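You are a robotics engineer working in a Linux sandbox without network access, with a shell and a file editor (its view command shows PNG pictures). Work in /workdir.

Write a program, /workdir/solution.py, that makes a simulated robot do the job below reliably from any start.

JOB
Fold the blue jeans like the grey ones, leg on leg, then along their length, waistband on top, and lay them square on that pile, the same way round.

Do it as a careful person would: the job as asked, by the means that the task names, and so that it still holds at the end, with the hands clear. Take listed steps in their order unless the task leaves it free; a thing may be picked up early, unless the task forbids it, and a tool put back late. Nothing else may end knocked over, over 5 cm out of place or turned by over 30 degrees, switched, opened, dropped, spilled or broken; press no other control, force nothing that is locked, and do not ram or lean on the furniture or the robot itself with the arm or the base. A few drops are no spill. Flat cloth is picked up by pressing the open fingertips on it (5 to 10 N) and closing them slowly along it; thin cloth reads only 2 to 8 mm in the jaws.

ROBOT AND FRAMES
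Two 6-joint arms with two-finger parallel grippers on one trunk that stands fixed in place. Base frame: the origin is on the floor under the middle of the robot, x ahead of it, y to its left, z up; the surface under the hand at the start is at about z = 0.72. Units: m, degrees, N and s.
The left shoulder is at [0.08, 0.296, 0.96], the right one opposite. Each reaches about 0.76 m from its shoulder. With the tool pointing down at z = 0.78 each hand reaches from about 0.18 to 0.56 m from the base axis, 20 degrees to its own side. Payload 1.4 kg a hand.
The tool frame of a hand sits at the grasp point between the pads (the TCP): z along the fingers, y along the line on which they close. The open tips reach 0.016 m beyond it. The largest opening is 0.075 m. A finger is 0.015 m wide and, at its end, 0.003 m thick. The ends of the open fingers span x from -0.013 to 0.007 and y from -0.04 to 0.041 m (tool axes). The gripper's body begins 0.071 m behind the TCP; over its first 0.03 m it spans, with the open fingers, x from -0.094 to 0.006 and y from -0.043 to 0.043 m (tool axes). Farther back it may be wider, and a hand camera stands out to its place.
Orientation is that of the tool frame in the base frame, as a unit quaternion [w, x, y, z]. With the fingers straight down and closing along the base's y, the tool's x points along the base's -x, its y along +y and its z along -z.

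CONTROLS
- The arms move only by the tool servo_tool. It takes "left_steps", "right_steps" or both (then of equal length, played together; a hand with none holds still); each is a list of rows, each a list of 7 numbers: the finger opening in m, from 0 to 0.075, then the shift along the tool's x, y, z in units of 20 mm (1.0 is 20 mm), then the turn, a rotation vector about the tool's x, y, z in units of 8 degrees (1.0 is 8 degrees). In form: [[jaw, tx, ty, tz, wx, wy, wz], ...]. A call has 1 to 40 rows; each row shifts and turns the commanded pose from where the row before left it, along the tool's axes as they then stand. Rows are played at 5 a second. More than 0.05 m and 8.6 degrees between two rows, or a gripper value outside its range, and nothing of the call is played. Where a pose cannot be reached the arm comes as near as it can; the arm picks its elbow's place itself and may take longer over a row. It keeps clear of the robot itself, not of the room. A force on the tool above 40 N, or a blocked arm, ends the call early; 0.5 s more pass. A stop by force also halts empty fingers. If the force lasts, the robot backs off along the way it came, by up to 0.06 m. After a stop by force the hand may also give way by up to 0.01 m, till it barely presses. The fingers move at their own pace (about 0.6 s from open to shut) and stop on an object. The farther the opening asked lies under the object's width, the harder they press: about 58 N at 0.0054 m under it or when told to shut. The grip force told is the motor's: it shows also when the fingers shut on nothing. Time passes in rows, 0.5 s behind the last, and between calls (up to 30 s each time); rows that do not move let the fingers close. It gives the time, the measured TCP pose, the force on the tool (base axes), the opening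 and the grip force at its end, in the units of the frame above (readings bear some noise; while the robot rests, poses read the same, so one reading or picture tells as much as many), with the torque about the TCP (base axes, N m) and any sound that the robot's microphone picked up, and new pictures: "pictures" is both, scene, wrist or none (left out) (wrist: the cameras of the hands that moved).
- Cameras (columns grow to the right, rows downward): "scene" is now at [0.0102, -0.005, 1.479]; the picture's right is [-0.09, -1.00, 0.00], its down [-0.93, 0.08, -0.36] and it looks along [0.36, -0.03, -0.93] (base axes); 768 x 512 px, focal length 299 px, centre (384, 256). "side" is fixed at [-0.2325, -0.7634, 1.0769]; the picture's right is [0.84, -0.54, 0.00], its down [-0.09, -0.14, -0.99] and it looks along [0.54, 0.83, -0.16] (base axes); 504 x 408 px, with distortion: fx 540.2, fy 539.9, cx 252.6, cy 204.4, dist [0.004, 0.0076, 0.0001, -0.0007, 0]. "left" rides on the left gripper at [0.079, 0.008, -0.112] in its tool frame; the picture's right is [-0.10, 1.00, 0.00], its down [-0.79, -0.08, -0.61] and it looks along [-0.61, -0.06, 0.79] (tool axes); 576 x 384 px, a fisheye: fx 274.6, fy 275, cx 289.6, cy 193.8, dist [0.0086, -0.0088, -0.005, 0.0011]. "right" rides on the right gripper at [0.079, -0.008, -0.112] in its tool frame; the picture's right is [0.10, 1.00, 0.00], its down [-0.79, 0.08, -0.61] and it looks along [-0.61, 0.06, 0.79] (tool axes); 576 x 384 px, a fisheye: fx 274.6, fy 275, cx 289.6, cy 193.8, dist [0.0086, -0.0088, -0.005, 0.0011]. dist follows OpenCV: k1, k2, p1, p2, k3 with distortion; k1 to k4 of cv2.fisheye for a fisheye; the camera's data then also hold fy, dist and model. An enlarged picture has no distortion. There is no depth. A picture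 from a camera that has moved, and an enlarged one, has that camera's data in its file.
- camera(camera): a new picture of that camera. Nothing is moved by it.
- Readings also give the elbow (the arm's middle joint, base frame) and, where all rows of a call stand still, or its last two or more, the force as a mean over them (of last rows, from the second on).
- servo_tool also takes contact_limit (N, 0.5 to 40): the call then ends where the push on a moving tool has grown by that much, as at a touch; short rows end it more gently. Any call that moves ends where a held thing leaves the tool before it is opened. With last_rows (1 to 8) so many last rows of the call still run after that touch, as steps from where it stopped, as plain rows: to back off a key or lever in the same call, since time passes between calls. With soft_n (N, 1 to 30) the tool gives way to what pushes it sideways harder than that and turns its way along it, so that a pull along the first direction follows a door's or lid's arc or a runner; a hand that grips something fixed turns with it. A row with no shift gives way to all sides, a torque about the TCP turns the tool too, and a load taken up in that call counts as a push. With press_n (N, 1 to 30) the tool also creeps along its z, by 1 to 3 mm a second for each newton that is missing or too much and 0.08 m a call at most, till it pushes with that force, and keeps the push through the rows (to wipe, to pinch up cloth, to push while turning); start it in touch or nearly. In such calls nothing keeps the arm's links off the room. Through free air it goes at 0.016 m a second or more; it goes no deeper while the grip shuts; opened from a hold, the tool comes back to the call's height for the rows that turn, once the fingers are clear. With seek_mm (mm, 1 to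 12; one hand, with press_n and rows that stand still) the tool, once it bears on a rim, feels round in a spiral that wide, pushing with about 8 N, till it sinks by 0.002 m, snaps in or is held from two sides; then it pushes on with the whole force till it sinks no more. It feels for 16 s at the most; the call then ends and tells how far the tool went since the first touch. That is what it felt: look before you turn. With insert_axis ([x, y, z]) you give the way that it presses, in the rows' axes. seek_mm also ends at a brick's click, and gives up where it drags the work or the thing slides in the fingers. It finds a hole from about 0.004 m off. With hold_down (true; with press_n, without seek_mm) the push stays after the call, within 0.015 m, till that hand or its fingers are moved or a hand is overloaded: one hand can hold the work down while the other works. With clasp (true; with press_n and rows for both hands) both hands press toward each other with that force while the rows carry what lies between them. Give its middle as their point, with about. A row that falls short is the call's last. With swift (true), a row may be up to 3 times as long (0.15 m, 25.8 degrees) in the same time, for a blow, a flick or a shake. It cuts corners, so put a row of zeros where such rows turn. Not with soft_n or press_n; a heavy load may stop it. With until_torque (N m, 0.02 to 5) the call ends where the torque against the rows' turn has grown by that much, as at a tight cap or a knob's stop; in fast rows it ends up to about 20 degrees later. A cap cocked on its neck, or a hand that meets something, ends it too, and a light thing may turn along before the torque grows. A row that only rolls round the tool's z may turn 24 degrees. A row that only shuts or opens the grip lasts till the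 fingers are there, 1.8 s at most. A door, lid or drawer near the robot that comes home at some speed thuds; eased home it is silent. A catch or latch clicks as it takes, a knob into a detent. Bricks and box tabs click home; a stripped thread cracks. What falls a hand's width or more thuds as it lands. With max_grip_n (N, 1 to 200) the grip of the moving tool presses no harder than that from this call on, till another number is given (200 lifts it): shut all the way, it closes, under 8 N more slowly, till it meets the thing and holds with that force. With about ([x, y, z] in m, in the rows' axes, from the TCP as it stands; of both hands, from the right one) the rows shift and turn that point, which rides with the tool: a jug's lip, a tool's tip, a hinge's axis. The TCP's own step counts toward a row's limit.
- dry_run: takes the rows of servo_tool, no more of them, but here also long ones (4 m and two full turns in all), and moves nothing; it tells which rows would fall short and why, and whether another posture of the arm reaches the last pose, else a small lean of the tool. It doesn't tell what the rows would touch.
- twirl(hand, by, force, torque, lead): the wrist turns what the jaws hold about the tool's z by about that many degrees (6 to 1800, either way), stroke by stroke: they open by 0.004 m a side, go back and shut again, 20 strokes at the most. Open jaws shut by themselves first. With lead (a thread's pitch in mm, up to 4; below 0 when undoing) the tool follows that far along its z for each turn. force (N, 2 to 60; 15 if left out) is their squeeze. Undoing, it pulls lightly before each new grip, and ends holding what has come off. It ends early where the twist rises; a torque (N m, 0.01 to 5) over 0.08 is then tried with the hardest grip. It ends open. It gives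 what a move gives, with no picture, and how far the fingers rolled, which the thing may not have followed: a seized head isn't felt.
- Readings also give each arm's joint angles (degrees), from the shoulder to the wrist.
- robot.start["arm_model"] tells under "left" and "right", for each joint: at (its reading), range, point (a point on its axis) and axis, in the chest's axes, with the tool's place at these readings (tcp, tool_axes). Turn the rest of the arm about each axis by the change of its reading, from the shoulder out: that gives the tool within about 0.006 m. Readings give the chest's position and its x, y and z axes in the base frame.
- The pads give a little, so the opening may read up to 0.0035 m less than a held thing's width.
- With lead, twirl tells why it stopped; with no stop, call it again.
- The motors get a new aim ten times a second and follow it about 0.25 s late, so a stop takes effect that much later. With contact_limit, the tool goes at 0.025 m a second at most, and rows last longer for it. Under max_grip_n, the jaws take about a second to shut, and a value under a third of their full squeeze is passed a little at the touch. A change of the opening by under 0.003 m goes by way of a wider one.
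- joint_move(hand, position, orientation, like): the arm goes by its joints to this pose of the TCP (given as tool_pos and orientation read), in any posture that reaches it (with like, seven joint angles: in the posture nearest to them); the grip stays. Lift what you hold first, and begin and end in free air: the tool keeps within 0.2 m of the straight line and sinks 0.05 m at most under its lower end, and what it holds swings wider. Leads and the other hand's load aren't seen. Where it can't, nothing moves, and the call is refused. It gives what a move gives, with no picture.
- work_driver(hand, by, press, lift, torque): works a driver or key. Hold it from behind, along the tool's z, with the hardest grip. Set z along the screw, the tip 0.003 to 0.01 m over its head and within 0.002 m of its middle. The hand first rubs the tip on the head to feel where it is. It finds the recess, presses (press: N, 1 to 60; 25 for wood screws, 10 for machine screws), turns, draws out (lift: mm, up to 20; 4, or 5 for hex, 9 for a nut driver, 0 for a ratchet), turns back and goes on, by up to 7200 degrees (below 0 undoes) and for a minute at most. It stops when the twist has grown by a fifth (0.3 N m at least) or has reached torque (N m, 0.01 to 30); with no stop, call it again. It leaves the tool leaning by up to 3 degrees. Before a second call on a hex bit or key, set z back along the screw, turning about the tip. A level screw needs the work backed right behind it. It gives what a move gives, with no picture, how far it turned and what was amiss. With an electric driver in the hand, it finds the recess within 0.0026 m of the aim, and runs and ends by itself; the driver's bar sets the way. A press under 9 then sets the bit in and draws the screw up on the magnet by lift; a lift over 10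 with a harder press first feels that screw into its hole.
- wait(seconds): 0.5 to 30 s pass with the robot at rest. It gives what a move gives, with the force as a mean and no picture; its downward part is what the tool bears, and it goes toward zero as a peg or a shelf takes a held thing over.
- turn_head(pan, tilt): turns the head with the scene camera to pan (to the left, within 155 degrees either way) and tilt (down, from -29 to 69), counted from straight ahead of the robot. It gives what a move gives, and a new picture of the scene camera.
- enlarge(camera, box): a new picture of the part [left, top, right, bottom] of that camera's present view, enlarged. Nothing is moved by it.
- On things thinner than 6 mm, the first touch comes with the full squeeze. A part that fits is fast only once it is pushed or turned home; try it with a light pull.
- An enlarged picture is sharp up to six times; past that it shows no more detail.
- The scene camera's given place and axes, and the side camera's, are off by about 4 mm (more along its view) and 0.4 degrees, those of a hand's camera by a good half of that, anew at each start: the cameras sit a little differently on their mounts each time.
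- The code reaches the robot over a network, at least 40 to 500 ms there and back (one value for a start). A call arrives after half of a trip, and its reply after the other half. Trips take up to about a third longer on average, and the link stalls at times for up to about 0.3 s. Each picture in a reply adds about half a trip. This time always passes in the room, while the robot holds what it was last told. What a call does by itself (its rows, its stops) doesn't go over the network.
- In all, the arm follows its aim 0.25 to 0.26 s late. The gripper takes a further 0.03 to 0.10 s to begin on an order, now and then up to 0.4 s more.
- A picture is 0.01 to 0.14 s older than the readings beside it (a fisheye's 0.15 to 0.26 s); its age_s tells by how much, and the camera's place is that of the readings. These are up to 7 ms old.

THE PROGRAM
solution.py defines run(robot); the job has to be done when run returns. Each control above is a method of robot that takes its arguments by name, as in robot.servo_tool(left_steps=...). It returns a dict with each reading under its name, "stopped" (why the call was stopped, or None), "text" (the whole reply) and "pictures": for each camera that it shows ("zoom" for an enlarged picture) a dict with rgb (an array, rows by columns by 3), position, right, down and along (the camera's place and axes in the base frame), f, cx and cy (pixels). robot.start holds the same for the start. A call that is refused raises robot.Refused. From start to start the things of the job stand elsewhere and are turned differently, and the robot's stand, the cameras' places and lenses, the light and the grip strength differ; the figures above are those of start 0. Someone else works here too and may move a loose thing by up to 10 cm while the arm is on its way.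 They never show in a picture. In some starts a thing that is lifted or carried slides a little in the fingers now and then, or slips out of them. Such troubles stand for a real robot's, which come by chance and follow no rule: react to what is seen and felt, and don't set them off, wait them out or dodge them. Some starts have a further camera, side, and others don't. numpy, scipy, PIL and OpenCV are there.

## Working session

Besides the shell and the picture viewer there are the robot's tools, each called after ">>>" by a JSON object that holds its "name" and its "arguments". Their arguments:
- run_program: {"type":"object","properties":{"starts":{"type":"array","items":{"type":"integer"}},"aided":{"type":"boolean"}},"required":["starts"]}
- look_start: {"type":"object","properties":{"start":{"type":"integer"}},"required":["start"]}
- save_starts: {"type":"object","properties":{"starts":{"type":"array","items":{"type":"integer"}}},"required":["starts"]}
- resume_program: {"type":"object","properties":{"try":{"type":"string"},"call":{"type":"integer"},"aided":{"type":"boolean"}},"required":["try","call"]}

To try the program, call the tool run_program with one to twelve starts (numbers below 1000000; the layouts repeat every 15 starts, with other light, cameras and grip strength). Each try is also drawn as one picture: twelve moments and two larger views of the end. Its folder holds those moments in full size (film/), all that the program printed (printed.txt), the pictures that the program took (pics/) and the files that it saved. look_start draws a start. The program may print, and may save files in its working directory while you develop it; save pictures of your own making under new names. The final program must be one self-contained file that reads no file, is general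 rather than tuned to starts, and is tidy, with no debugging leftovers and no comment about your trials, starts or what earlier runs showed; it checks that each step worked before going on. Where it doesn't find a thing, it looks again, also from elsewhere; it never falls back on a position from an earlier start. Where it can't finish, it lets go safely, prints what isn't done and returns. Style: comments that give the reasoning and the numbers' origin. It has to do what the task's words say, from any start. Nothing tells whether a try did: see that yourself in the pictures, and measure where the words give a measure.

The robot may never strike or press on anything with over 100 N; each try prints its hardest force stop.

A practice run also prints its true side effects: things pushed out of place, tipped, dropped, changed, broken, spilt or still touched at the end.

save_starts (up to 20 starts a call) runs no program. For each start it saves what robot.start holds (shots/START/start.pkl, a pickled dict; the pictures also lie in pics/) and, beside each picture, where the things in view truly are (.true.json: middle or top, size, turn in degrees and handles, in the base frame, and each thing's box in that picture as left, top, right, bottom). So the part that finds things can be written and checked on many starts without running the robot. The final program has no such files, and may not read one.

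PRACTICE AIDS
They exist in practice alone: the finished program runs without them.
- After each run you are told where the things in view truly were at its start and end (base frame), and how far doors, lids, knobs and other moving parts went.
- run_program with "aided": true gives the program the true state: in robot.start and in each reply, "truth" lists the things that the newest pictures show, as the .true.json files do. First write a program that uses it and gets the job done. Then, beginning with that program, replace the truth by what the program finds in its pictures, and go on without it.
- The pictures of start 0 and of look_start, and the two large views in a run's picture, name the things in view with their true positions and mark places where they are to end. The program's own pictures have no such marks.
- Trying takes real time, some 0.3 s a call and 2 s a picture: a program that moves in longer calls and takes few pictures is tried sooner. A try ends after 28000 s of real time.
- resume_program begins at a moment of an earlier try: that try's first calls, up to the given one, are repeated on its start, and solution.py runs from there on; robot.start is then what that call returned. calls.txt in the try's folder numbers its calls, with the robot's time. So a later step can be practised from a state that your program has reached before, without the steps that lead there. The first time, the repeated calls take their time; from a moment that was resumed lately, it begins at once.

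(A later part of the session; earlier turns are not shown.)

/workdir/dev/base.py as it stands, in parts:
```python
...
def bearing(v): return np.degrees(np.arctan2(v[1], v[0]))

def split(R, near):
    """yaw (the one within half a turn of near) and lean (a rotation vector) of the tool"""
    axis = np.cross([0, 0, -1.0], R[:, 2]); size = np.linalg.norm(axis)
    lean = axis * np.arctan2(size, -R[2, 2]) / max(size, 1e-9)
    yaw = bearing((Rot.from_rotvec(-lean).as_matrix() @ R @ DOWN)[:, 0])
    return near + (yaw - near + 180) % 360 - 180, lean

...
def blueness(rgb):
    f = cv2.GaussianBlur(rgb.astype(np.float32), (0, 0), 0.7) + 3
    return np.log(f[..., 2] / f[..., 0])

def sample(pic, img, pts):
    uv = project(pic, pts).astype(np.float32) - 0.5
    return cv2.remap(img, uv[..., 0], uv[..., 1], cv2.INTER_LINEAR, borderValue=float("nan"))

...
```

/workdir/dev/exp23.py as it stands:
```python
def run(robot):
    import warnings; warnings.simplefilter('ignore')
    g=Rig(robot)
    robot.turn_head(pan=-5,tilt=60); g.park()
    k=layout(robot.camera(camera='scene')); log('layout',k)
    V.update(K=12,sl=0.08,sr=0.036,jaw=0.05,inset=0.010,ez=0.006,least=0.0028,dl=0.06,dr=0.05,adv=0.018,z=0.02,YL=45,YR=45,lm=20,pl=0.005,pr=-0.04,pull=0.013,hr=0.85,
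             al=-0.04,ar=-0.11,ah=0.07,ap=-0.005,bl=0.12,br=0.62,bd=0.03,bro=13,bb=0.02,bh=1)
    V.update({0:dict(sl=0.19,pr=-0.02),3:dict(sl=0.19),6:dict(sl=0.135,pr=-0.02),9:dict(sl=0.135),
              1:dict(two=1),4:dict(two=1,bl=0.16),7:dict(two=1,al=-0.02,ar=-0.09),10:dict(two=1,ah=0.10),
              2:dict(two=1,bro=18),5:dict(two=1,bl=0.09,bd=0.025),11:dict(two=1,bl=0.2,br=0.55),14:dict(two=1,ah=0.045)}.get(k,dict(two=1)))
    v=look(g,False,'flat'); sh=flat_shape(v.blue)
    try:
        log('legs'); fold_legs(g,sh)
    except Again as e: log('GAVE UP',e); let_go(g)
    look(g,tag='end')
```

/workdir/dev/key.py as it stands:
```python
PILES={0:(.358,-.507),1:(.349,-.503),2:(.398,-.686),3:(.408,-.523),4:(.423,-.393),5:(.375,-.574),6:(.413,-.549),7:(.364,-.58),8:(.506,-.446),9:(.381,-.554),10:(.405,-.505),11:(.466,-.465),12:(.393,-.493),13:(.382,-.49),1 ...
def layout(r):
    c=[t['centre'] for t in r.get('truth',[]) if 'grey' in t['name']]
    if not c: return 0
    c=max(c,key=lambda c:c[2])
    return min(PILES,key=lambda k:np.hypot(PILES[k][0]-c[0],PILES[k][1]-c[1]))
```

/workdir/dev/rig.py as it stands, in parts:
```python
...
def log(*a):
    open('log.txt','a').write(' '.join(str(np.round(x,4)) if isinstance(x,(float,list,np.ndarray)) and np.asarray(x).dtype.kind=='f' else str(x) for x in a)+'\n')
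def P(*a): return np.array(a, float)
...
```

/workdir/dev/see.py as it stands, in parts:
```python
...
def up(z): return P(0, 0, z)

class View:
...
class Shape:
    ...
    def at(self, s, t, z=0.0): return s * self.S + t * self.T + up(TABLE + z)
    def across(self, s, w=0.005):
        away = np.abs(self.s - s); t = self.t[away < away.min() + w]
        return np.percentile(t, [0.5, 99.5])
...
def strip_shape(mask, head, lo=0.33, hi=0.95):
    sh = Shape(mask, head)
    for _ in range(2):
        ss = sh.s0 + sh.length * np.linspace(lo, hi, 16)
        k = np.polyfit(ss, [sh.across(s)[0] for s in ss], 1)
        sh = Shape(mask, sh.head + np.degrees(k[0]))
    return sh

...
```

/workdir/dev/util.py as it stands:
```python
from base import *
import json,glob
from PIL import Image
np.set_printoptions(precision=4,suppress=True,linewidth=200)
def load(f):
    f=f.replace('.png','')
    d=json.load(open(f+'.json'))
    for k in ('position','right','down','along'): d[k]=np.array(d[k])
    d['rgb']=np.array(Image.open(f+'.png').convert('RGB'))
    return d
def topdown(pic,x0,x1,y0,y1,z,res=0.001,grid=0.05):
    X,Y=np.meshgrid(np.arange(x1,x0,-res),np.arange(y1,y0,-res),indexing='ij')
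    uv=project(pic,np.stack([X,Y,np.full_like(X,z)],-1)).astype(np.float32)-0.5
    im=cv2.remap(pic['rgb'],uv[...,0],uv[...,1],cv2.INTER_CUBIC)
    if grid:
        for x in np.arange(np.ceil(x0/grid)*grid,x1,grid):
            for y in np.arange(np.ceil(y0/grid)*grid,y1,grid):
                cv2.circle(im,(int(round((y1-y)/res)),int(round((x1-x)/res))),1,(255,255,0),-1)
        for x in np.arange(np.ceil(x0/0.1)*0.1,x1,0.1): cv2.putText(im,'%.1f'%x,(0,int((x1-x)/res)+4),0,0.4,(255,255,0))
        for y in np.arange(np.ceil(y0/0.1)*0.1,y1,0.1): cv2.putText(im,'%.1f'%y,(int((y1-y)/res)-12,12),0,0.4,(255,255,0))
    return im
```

```bash
cd /workdir/dev; python3 stages.py 029 0.0015 121,124,127,130,122,125,131,134,120,123,126,129 0 1 2; for d in ../runs/029_*; do echo $d $(grep -E "^layout|  w |GAVE|TEXT" $d/log.txt | sed "s/'left'/L/;s/'right'/R/" | awk -F'[][]' '{if(NF>5) print $2": "$4" > "$8" |"; else print}'); done
```

```text
../runs/029_start120 layout 0 L, R: 0.0042 0.0054 > 0.004 0.0053 |
../runs/029_start121 layout 1 L, R: 0. 0.0062 > 0. 0.0033 | L: 0.0036 > 0.0036 | L, R: 0.008 0.006 > 0.0074 0.0059 |
../runs/029_start122 layout 2 L, R: 0.0048 0.0055 > 0.0046 0.0053 | L, R: 0.0076 0.005 > 0.0069 0.0047 |
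../runs/029_start123 layout 3 L, R: 0.0044 0.0067 > 0.0041 0.0063 |
../runs/029_start124 layout 4 L, R: 0.0021 0.0032 > 0.0021 0.0027 | L, R: 0.002 0.006 > 0.002 0.0059 | L: 0.0051 > 0.0049 | L, R: 0.0071 0.0004 > 0.0067 0.0003 | R: 0.0052 > 0.0052 |
../runs/029_start125 layout 5 L, R: 0.0067 0.0058 > 0.0029 0.0057 | L, R: 0. 0.0072 > 0. 0.0067 | L: 0.0001 > 0.0001 | L: 0.0057 > 0.0054 | TEXT ["right hand out of reach, approached as far as the arm can: row 6 (row 6: the arm would meet the robot's body; short by 0.003 m and 0.0 degrees)"]
../runs/029_start126 layout 6 L, R: 0.0021 0.0034 > 0.0021 0.0034 | L: 0.0071 > 0.0024 | L: 0.0064 > 0.006 |
../runs/029_start127 layout 7 L, R: 0.0019 0.0053 > 0.0019 0.0047 | L: 0.0051 > 0.0051 | L, R: 0.004 0.0047 > 0.0038 0.0047 | TEXT ["right hand out of reach, approached as far as the arm can: row 6 (row 6: the arm would meet the robot's body; short by 0.007 m and 1.0 degrees)"]
../runs/029_start129 layout 9 L, R: 0.005 0.002 > 0.0049 0.002 | R: 0.0051 > 0.0049 |
../runs/029_start130 layout 10 L, R: 0.0062 0.0057 > 0.0038 0.0056 | TEXT ["right hand out of reach, approached as far as the arm can: row 19 (row 19: the arm would meet the robot's body; short by 0.003 m and 0.0 degrees)"] TEXT ["right hand out of reach, approached as far as the arm can: row 1 (row 1: the arm would meet the robot's body; short by 0.013 m and 1.0 degrees)"] TEXT ['stopped in row 6 (left hand): the force on the tool passed its limit at 40 N (the readings are from after the stop); the commanded pose is now the measured one'] L, R: 0.0001 0.0017 > 0.0001 0.0017 | L: 0.0065 > 0.0066 | TEXT ["right hand out of reach, approached as far as the arm can: row 6 (row 6: the arm would meet the robot's body; short by 0.005 m and 0.0 degrees)"]
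../runs/029_start131 layout 11 L, R: 0.0055 0.005 > 0.0051 0.005 | L, R: 0.0047 0.0022 > 0.0046 0.0022 |
../runs/029_start134 layout 14 L, R: 0.0054 0.005 > 0.0027 0.0049 | L: 0.0059 > 0.0054 | L, R: 0.0054 0.0048 > 0.0032 0.0047 |
```

View /workdir/pics/m.png

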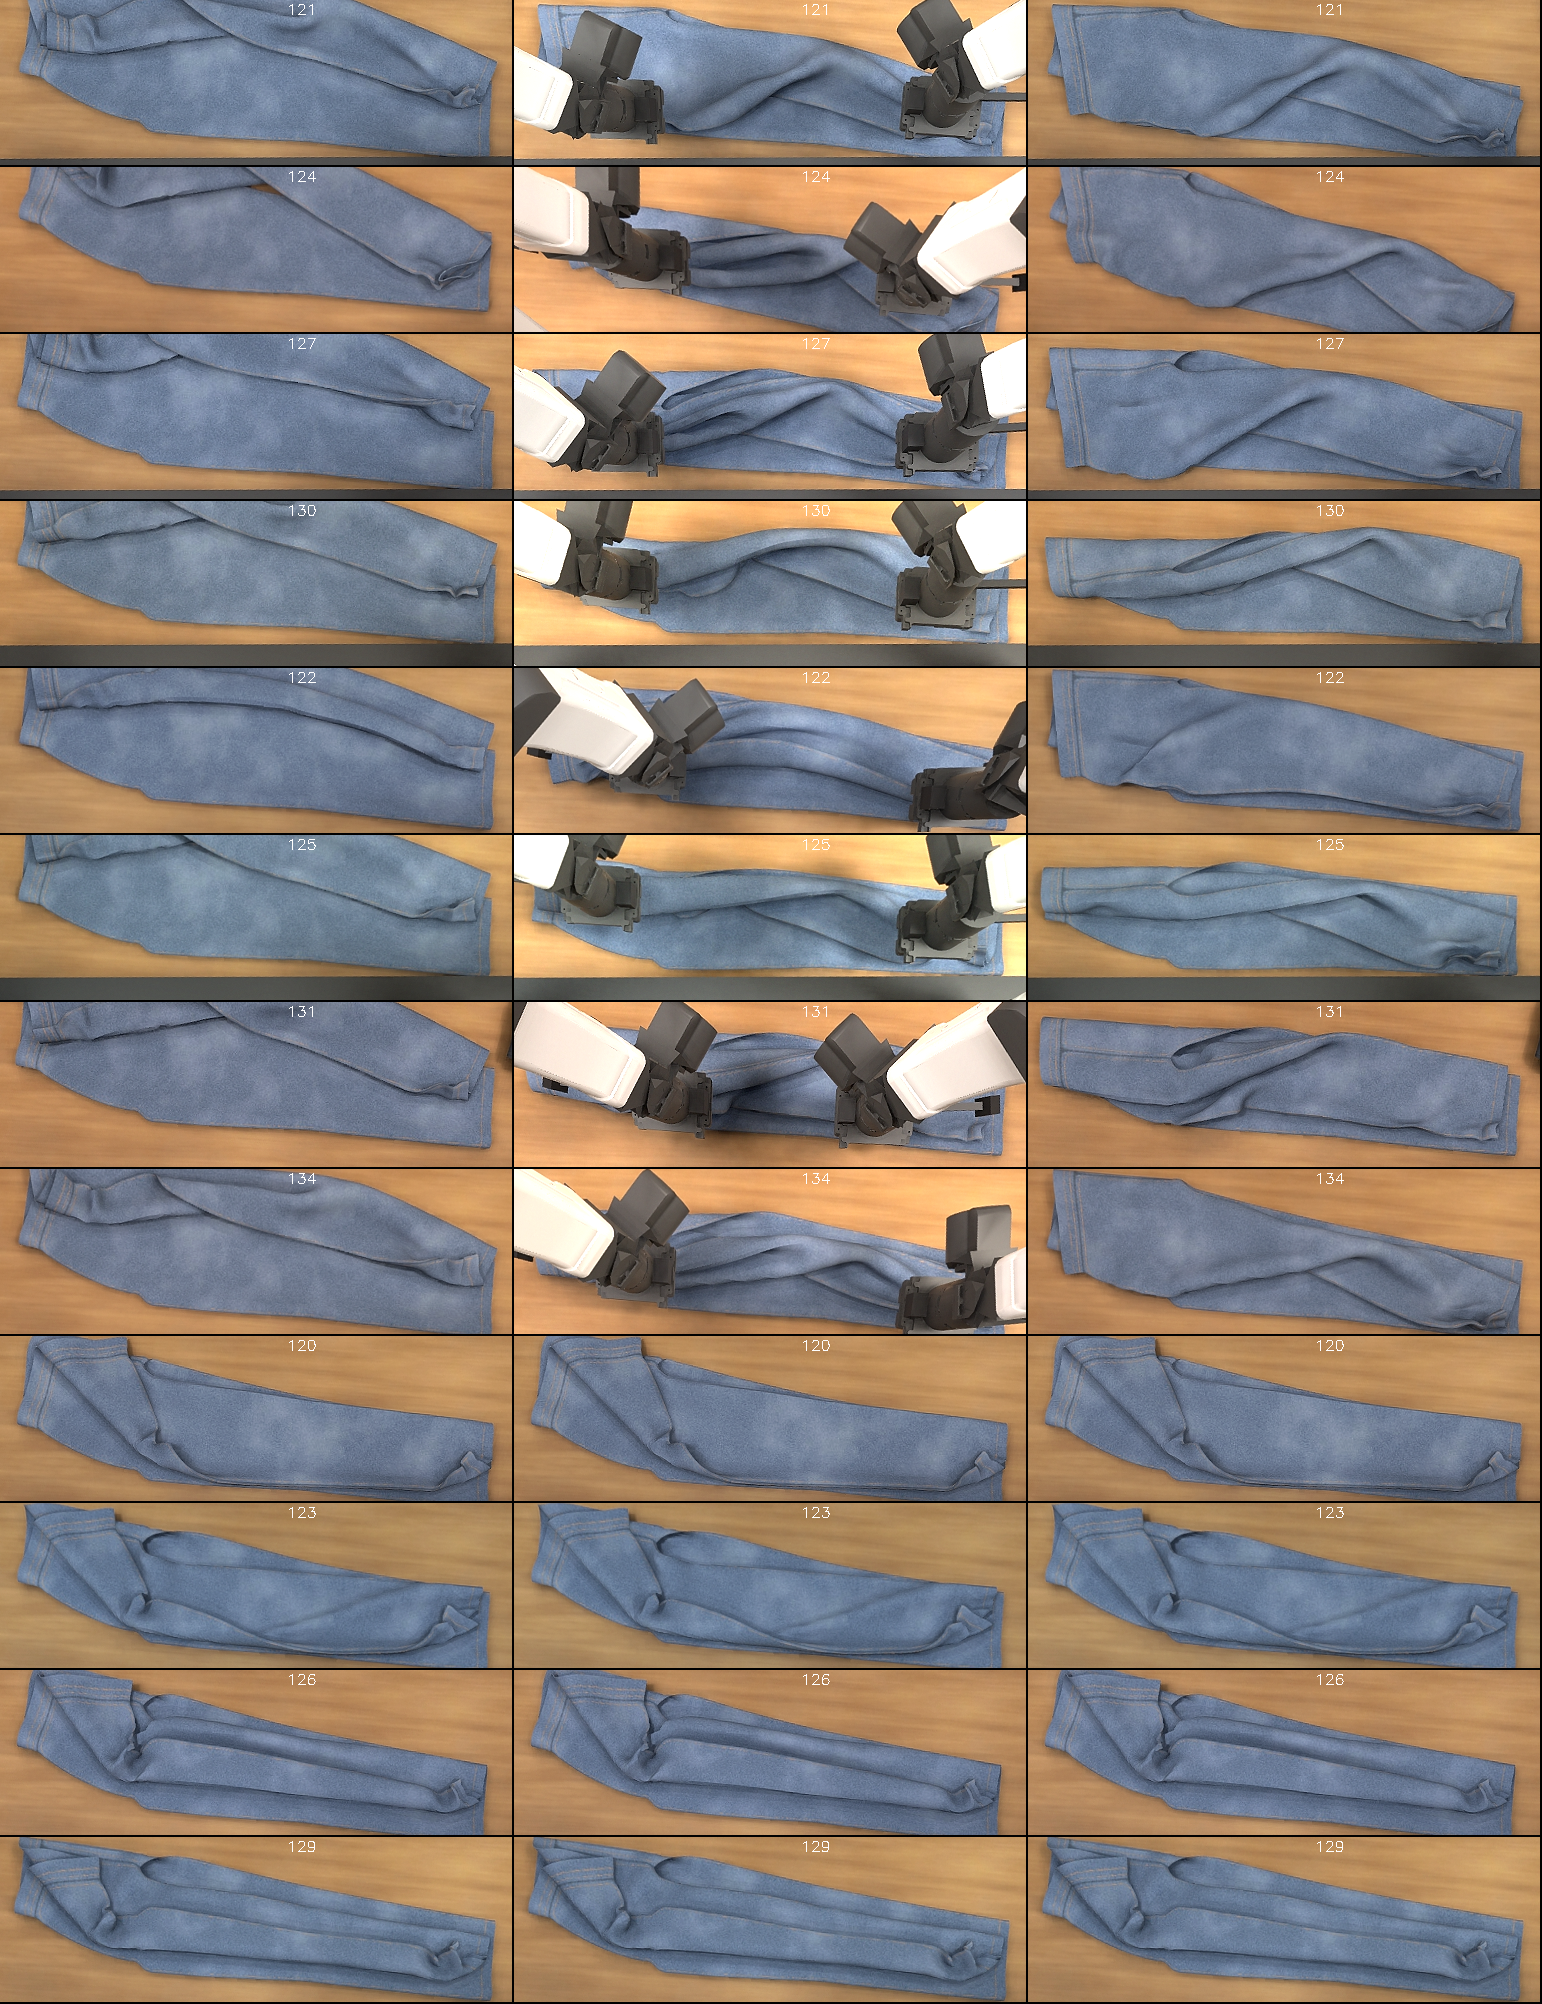

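```bash
cd /workdir/dev; cat > tear.py <<'E'
from util import *
exec(open('rig.py').read()); exec(open('see.py').read())
import sys
rows=[]
for a in sys.argv[1:]:
    R,s,i=a.split(':'); fs=sorted(glob.glob(f'/workdir/runs/{R}_start{s}/pics/*.png')); zs=[k for k,f in enumerate(fs) if f.endswith('zoom.png')]
    z=load(fs[zs[int(i)]]); v=View(load(fs[zs[int(i)]-1])); sh=strip_shape(v.blue,-93)
    near=np.median([sh.across(s)[0] for s in sh.s1-np.linspace(0.03,0.4,9)])
    ss=sh.s0+np.arange(-0.02,0.28,0.0008); tt=near+np.arange(0.25,-0.01,-0.0008)
    pts=ss[None,:,None]*sh.S+tt[:,None,None]*sh.T+up(0.735)
    rgb=np.stack([sample(z,z['rgb'][...,c].astype(np.float32),pts) for c in range(3)],-1); rgb=np.nan_to_num(rgb)
    b=np.nan_to_num(sample(z,blueness(z['rgb']),pts))
    o=np.clip((cv2.medianBlur(np.clip((b+1)*100,0,255).astype(np.uint8),15)/100-1-b)*1200,0,255)
    l=np.log(rgb[...,2]+5); d=np.clip((cv2.GaussianBlur(l,(0,0),6)-cv2.GaussianBlur(l,(0,0),1))*900,0,255)
    rows.append(np.vstack([np.clip(rgb*1.2,0,255),np.stack([o,o*0.6+d*0.4,d],-1)]).astype(np.uint8)); print(z['rgb'].shape,z['f'])
Image.fromarray(np.hstack(rows)).save('/workdir/pics/m.png')
E
python3 tear.py 029:120:0 029:123:0 029:126:0 027:0:0
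```

```text
(512, 768, 3) 663.2
(512, 768, 3) 706.3
(512, 768, 3) 692.7
(512, 768, 3) 655.2
```

View /workdir/pics/m.png

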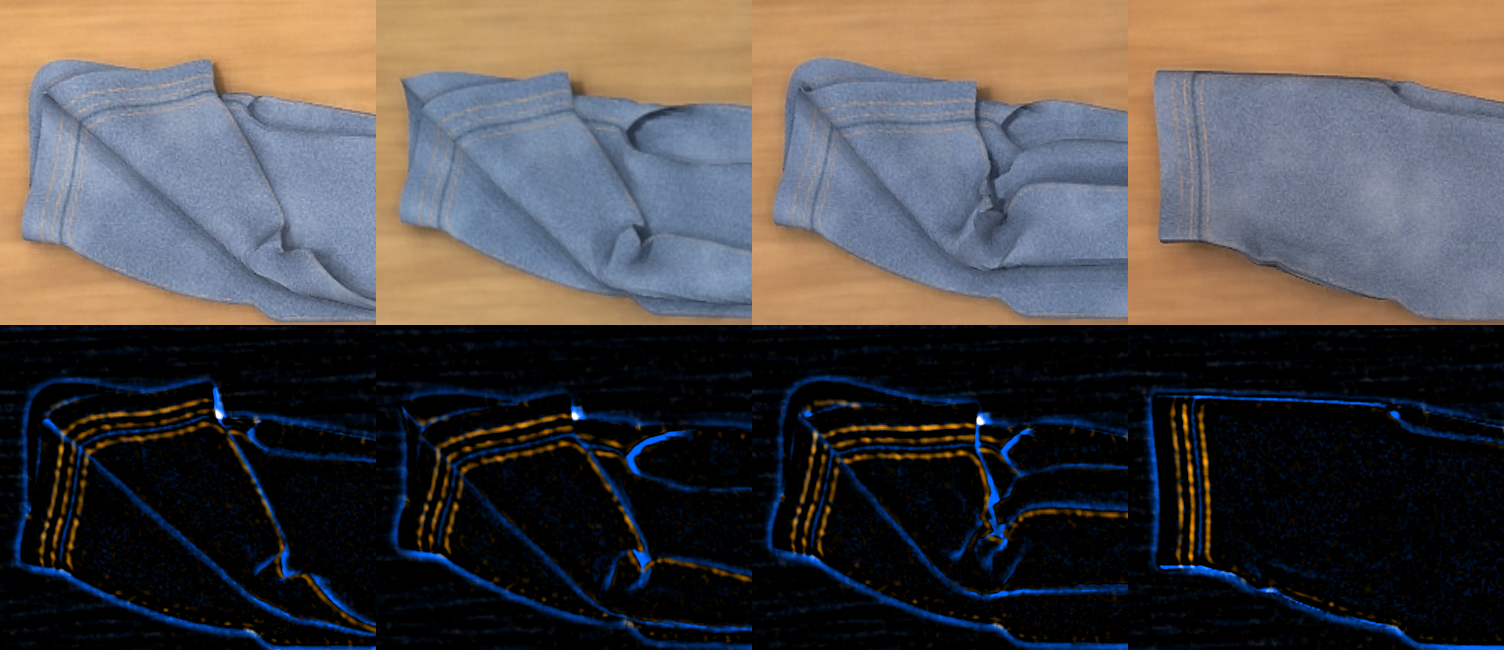

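```bash
cd /workdir/dev; cat >> see.py <<'E'

def stitch_map(pic, centre, half):
    u = np.arange(-half, half, 0.001)
    pts = centre + u[:, None, None] * P(1, 0, 0) + u[None, :, None] * P(0, 1, 0)
    b = np.nan_to_num(sample(pic, blueness(pic["rgb"]), pts), nan=-1)
    ground = cv2.medianBlur(np.clip((b + 1) * 100, 0, 255).astype(np.uint8), 15) / 100 - 1
    return pts, np.clip(ground - b, 0, 0.2).astype(np.float32) * (ground > 0.05).astype(np.float32)

def waistband(pic, centre, half):
    """points on the middle one of three parallel stitched lines, and the lines' heading at each"""
    pts, warm = stitch_map(pic, centre, half)
    n = len(warm); best = np.zeros_like(warm); way = np.zeros_like(warm)
    for angle in range(0, 180, 10):
        M = cv2.getRotationMatrix2D((n / 2 - 0.5, n / 2 - 0.5), -angle, 1)
        line = cv2.blur(cv2.warpAffine(warm, M, (n, n)), (2, 15))
        line = np.minimum(np.roll(line, 5, 0), np.roll(line, -5, 0))
        loose = cv2.dilate(line, np.ones((1, 7)))
        three = np.minimum(line, np.minimum(np.roll(loose, 12, 1), np.roll(loose, -12, 1)))
        three = cv2.warpAffine(three, M, (n, n), flags=cv2.WARP_INVERSE_MAP | cv2.INTER_LINEAR)
        way[three > best] = -angle; best = np.maximum(best, three)
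    return pts, best, way
E
cat > tband.py <<'E'
from util import *
exec(open('rig.py').read()); exec(open('see.py').read())
import sys
rows=[]
for a in sys.argv[1:]:
    R,s,i=a.split(':'); fs=sorted(glob.glob(f'/workdir/runs/{R}_start{s}/pics/*.png')); zs=[k for k,f in enumerate(fs) if f.endswith('zoom.png')]
    z=load(fs[zs[int(i)]]); v=View(load(fs[zs[int(i)]-1])); sh=Shape(v.blue,-93)
    c=sh.at(sh.s0+0.12,sh.across(sh.s0+0.15).mean(),0.015); t0=time.time()
    pts,best,way=waistband(z,c,0.18); t0=time.time()-t0
    rgb=np.nan_to_num(np.stack([sample(z,z['rgb'][...,k].astype(np.float32),pts) for k in range(3)],-1))
    m=best>0.04; col=cv2.cvtColor(np.stack([-way,0*way+255,np.clip(best*2500,0,255)],-1).astype(np.uint8),cv2.COLOR_HSV2RGB)
    rgb[m]=col[m]; rows.append(rgb[::-1,::-1].astype(np.uint8)[25:-25,25:-25]); print(a,'%.2fs'%t0,m.sum(),np.percentile(best[m],[50,90]) if m.any() else 0,np.median(way[m]) if m.any() else 0)
while len(rows)%5: rows.append(rows[0]*0)
Image.fromarray(np.vstack([np.hstack(rows[i:i+5]) for i in range(0,len(rows),5)])).save('/workdir/pics/m.png')
E
python3 tband.py 029:120:0 029:123:0 029:126:0 029:129:0 027:0:0 028:105:-1 028:108:-1 028:119:-1 027:2:0 027:9:-2 027:0:-2 027:3:-2 027:8:-2 027:11:-2 027:2:-2
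```

```text
029:120:0 0.04s 524 [0.0557 0.0731] -150.0
029:123:0 0.04s 555 [0.0539 0.0732] -100.0
029:126:0 0.04s 828 [0.0509 0.0779] -90.0
029:129:0 0.04s 618 [0.0493 0.082 ] -90.0
027:0:0 0.04s 1118 [0.0464 0.0838] -80.0
028:105:-1 0.04s 335 [0.0513 0.0805] -120.0
028:108:-1 0.04s 379 [0.0491 0.0769] -120.0
028:119:-1 0.04s 585 [0.0468 0.0828] -90.0
027:2:0 0.04s 809 [0.0471 0.0754] -100.0
027:9:-2 0.04s 2342 [0.0449 0.0676] -90.0
027:0:-2 0.04s 1158 [0.0459 0.0661] -90.0
027:3:-2 0.04s 1098 [0.0438 0.0559] -90.0
027:8:-2 0.04s 788 [0.045  0.0854] -80.0
027:11:-2 0.05s 2306 [0.0477 0.078 ] -110.0
027:2:-2 0.04s 2299 [0.0466 0.0892] -70.0
```

View /workdir/pics/m.png

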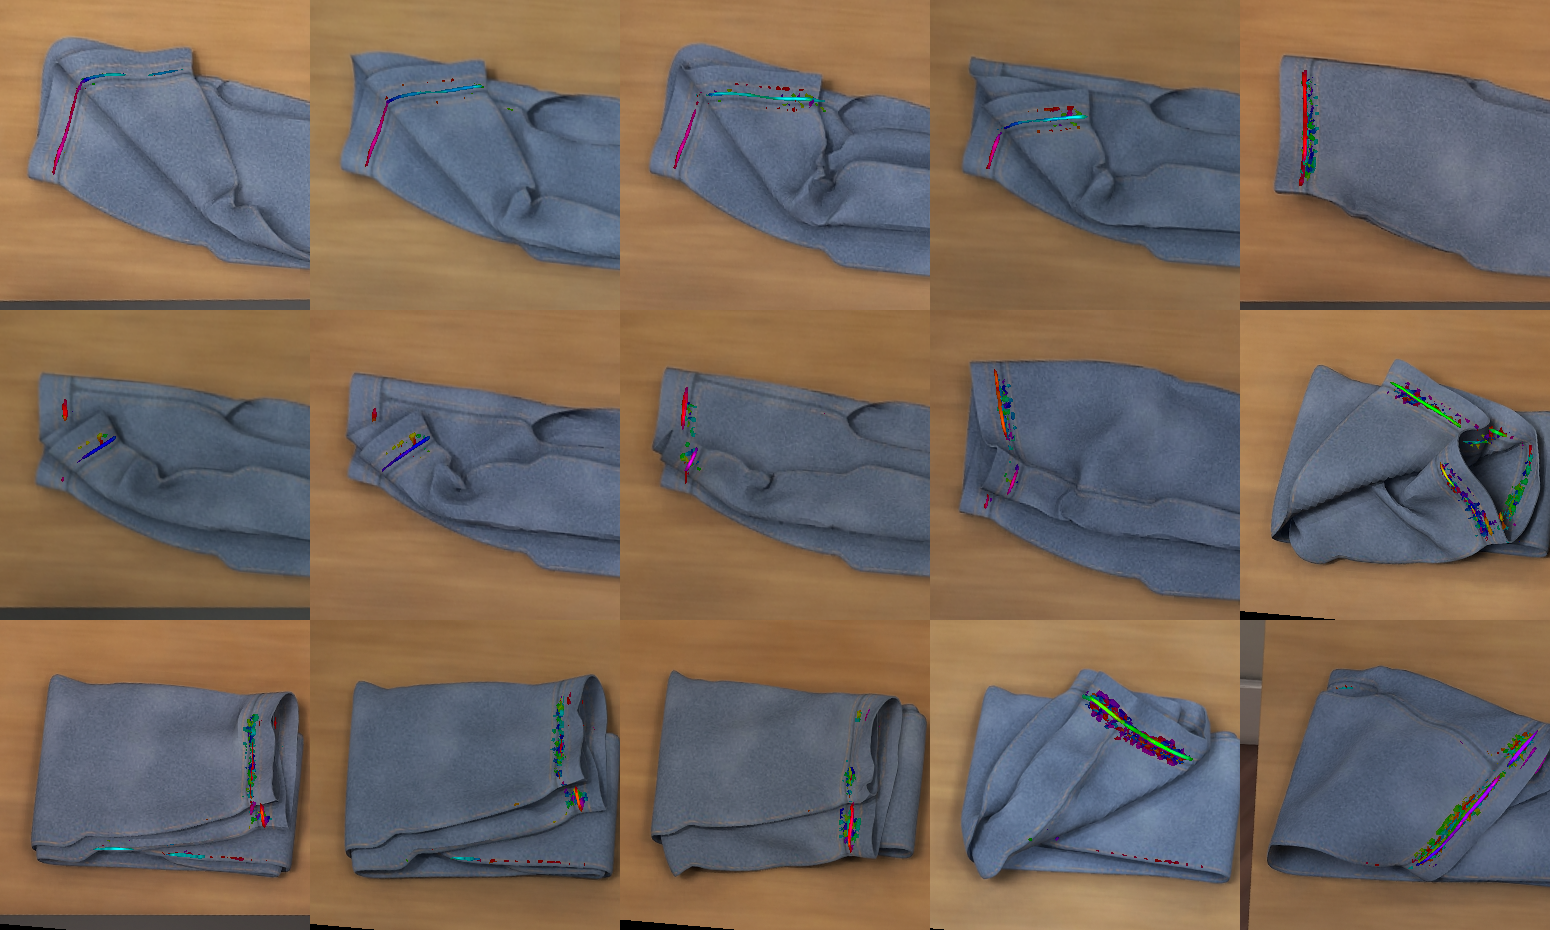

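```bash
cd /workdir/dev; python3 - <<'E'
s=open('see.py').read()
a=s.index("        line = cv2.blur(cv2.warpAffine"); b=s.index("        three = cv2.warpAffine")
s=s[:a]+'''        line = cv2.blur(cv2.warpAffine(warm, M, (n, n)), (1, 15))
        loose = cv2.dilate(line, np.ones((1, 5))); calm = cv2.erode(line, np.ones((1, 3)))
        side = lambda sign: np.max([np.minimum(line, np.roll(loose, sign * d, 1)) - np.roll(calm, sign * (d // 2), 1) for d in (10, 13)], axis=0)
        three = cv2.erode(np.minimum(side(1), side(-1)), np.ones((5, 1)))
'''+s[b:]
s+='''
def dog_ear(pic, centre, half, sh):
    """the free end of a waistband that runs along the jeans rather than across them, and the heading toward it"""
    pts, best, way = waistband(pic, centre, half)
    m = (best > 0.025) & (np.abs(np.cos(np.radians(way - sh.head))) > 0.6)
    near = cv2.dilate(m.astype(np.uint8), np.ones((13, 13)))
    n, lab = cv2.connectedComponents(near)
    if n < 2: return None
    m &= lab == 1 + np.argmax([best[m & (lab == i)].sum() for i in range(1, n)])
    p = pts[m]
    if np.ptp(p @ sh.S) < 0.025: return None
    p = p[p @ sh.S > np.percentile(p @ sh.S, 98) - 0.06]
    way = np.linalg.svd(p - p.mean(0), full_matrices=False)[2][0]; way *= np.sign(way @ sh.S)
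    return p.mean(0) + way * (np.percentile((p - p.mean(0)) @ way, 99) + 0.003), bearing(way)
'''
open('see.py','w').write(s)
s=open('tband.py').read()
s=s.replace("m=best>0.04","m=best>0.025").replace("rgb[m]=col[m];","""rgb[m]=col[m]; e=dog_ear(z,c,0.18,sh)
    if e: q=(e[0]-pts[0,0])/0.001; cv2.circle(rgb,(int(q[1]),int(q[0])),4,(255,255,255),1); print(e)
   """)
open('tband.py','w').write(s)
E
python3 tband.py 029:120:0 029:123:0 029:126:0 029:129:0 027:0:0 028:105:-1 028:108:-1 028:119:-1 027:2:0 027:9:-2 027:0:-2 027:3:-2 027:8:-2 027:11:-2 027:2:-2 | grep array
```

```text
(array([0.4134, 0.2152, 0.735 ]), np.float64(-84.54859725434967))
(array([0.4549, 0.203 , 0.735 ]), np.float64(-115.1444453905273))
(array([0.4313, 0.1507, 0.735 ]), np.float64(-100.36409267812947))
(array([0.4226, 0.2166, 0.735 ]), np.float64(-74.43253366141525))
(array([0.3725, 0.3039, 0.735 ]), np.float64(-54.30273411013442))
(array([0.4682, 0.2876, 0.735 ]), np.float64(-45.79624006823086))
(array([0.411 , 0.2446, 0.735 ]), np.float64(-11.620012230964223))
(array([ 0.3996, -0.0274,  0.735 ]), np.float64(-93.1701591127272))
(array([0.2468, 0.0497, 0.735 ]), np.float64(-99.430993674084))
(array([0.363 , 0.2508, 0.735 ]), np.float64(-95.66080898803035))
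(array([ 0.4081, -0.057 ,  0.735 ]), np.float64(-113.73516376430442))
(array([0.4745, 0.0307, 0.735 ]), np.float64(-45.42624907051396))
```

View /workdir/pics/m.png

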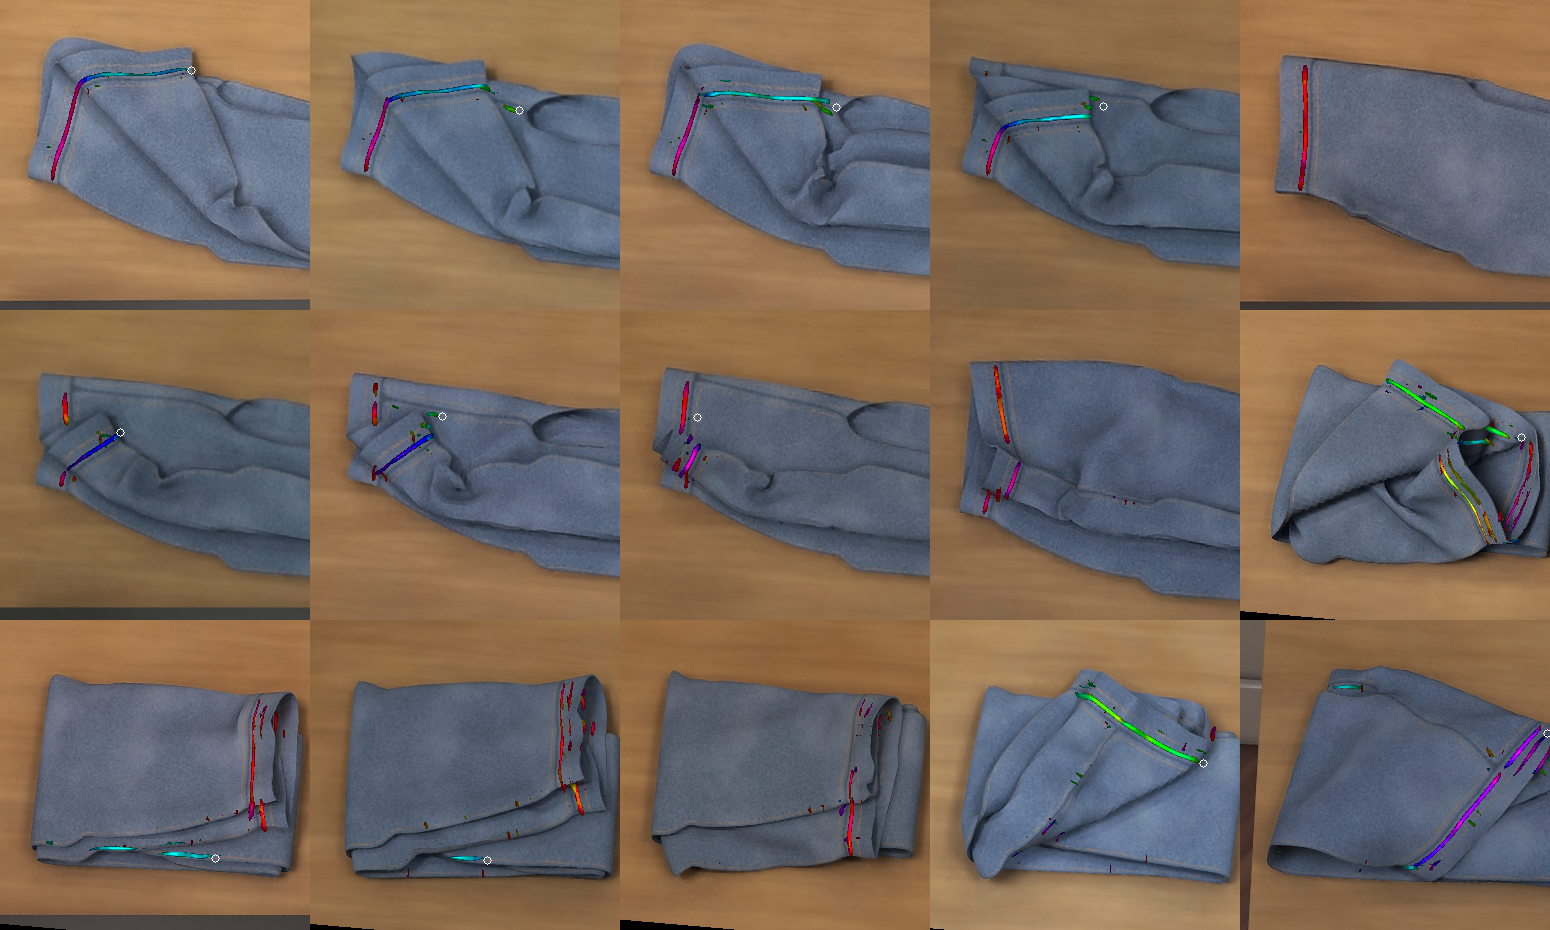

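```bash
cd /workdir/dev && ls && wc -l base.py rig.py see.py job.py key.py exp21.py exp23.py && cat base.py
```

```text
base.py
colors.py
e.py
exp1.py
exp10.py
exp11.py
exp12.py
exp13.py
exp14.py
exp15.py
exp16.py
exp17.py
exp18.py
exp19.py
exp2.py
exp20.py
exp21.py
exp22.py
exp23.py
exp3.py
exp4.py
exp5.py
exp6.py
exp7.py
exp8.py
exp9.py
fake.py
fin.py
fitarm.py
fitarm2.py
fitarm3.py
grid.py
handcal.py
job.py
job_023.py
job_026.py
job_027.py
job_old.py
key.py
kin.py
kin2.py
last.py
mk.sh
mont.py
ov.py
pinchstat.py
reach.py
resume.py
rig.py
see.py
seq.py
show.sh
stages.py
tband.py
td.py
tear.py
template.npy
tflap.py
tl.py
tpile.py
tsee.py
two.py
util.py
wg.py
wr.py
  105 base.py
  121 rig.py
  116 see.py
  328 job.py
    6 key.py
   24 exp21.py
   15 exp23.py
  715 total
import time
import numpy as np
import cv2
from scipy.spatial.transform import Rotation as Rot, Slerp
from scipy.optimize import least_squares

HANDS = ("left", "right")
DOWN = np.diag([-1.0, 1.0, -1.0])

def rot_of(q):
    return Rot.from_quat([q[1], q[2], q[3], q[0]]).as_matrix()

def rz(deg):
    return Rot.from_euler("z", deg, degrees=True).as_matrix()

def tool_axes(yaw=0.0, lean=0.0, toward=0.0):
    """down, turned by yaw about the vertical, then tips leaned by `lean` toward heading `toward`."""
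    a = np.radians(toward)
    axis = np.array([np.sin(a), -np.cos(a), 0.0])
    return Rot.from_rotvec(axis * np.radians(lean)).as_matrix() @ rz(yaw) @ DOWN

def bearing(v): return np.degrees(np.arctan2(v[1], v[0]))

def split(R, near):
    """yaw (the one within half a turn of near) and lean (a rotation vector) of the tool"""
    axis = np.cross([0, 0, -1.0], R[:, 2]); size = np.linalg.norm(axis)
    lean = axis * np.arctan2(size, -R[2, 2]) / max(size, 1e-9)
    yaw = bearing((Rot.from_rotvec(-lean).as_matrix() @ R @ DOWN)[:, 0])
    return near + (yaw - near + 180) % 360 - 180, lean

class Arm:
    def __init__(self, start, hand):
        m = start["arm_model"][hand]
        self.use = [0, 1, 3, 4, 5, 6]
        c = np.array(start["chest position"]); A = np.array(start["chest axes"]).T
        self.at = np.array(m["at"])[self.use]
        self.range = np.array(m["range"])[self.use]
        self.point = np.array(m["point"])[self.use] @ A.T + c
        self.axis = np.array(m["axis"])[self.use] @ A.T
        self.axis /= np.linalg.norm(self.axis, axis=1)[:, None]
        self.tcp = A @ np.array(m["tcp"]) + c
        self.axes = Rot.from_matrix(A @ np.array(m["tool_axes"]).T).as_matrix()
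    def fk(self, q, full=False):
        Rs = Rot.from_rotvec(self.axis * np.radians(q - self.at)[:, None]).as_matrix()
        R = np.eye(3); t = np.zeros(3); pts = []; axs = []
        for Ri, p, a in zip(Rs, self.point, self.axis):
            pts.append(R @ p + t); axs.append(R @ a)
            t = t + R @ (p - Ri @ p); R = R @ Ri
        if full:
            return R @ self.tcp + t, R @ self.axes, np.array(pts), np.array(axs)
        return R @ self.tcp + t, R @ self.axes
    def azimuth(self, p):
        return bearing(p - self.point[0])
    def ik(self, p, R, q0=None, elbow=42.0):
        lo, hi = self.range[:, 0] + 4, self.range[:, 1] - 4
        lo[2] = elbow
        if q0 is None:
            az = self.azimuth(p)
            q0 = [az * self.axis[0, 2], 30, 90, 50, 90, (split(R, az)[0] - az) * -self.axis[0, 2]]
            lo[5], hi[5] = -270, 270
        q = np.array(q0, float)
        q = np.clip(q, lo, hi); w = 0.03
        for _ in range(60):
            pp, RR, pts, axs = self.fk(q, True)
            e = np.r_[p - pp - TIP * RR[:, 2], w * Rot.from_matrix(R @ RR.T).as_rotvec()]
            J = np.r_[np.cross(axs, pp + TIP * RR[:, 2] - pts).T, w * axs.T]
            free = np.ones(6, bool)
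            for _ in range(4):
                Jf = J * free
                dq = np.degrees(np.linalg.solve(Jf.T @ Jf + 1e-5 * np.eye(6), Jf.T @ e))
                stuck = ((q <= lo) & (dq < 0)) | ((q >= hi) & (dq > 0))
                if not stuck.any(): break
                free &= ~stuck
            q = np.clip(q + dq * min(1, 15 / (np.abs(dq).max() + 1e-9)), lo, hi)
            if np.abs(dq).max() < 0.01: break
        return q, np.linalg.norm(e[:3]), np.degrees(np.linalg.norm(e[3:]) / w)

def project(pic, pts):
    d = np.asarray(pts, float) - pic["position"]
    x, y, z = d @ np.asarray(pic["right"]), d @ np.asarray(pic["down"]), d @ np.asarray(pic["along"])
    fx, fy = pic["f"], pic.get("fy", pic["f"])
    if pic.get("model") == "fisheye":
        r = np.hypot(x, y) + 1e-12
        th = np.arctan2(r, z); k = pic["dist"]
        s = th * (1 + k[0] * th**2 + k[1] * th**4 + k[2] * th**6 + k[3] * th**8) / r
    else:
        s = 1 / np.maximum(z, 1e-6)
    return np.stack([pic["cx"] + fx * x * s, pic["cy"] + fy * y * s], -1)

def blueness(rgb):
    f = cv2.GaussianBlur(rgb.astype(np.float32), (0, 0), 0.7) + 3
    return np.log(f[..., 2] / f[..., 0])

def sample(pic, img, pts):
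    uv = project(pic, pts).astype(np.float32) - 0.5
    return cv2.remap(img, uv[..., 0], uv[..., 1], cv2.INTER_LINEAR, borderValue=float("nan"))

def edge_ahead(pic, tip, out, half=0.01, span=0.06):
    u = np.arange(-span, span, 0.0005); v = np.linspace(-half, half, 9)
    side = np.cross([0, 0, 1.0], out)
    b = sample(pic, blueness(pic["rgb"]), tip + u[:, None, None] * out + v[None, :, None] * side)
    b = np.nanmedian(b, 1)
    wood = b < -0.3
    cost = np.cumsum(wood) + (np.sum(~wood) - np.cumsum(~wood))
    return u[np.argmin(cost)]
```

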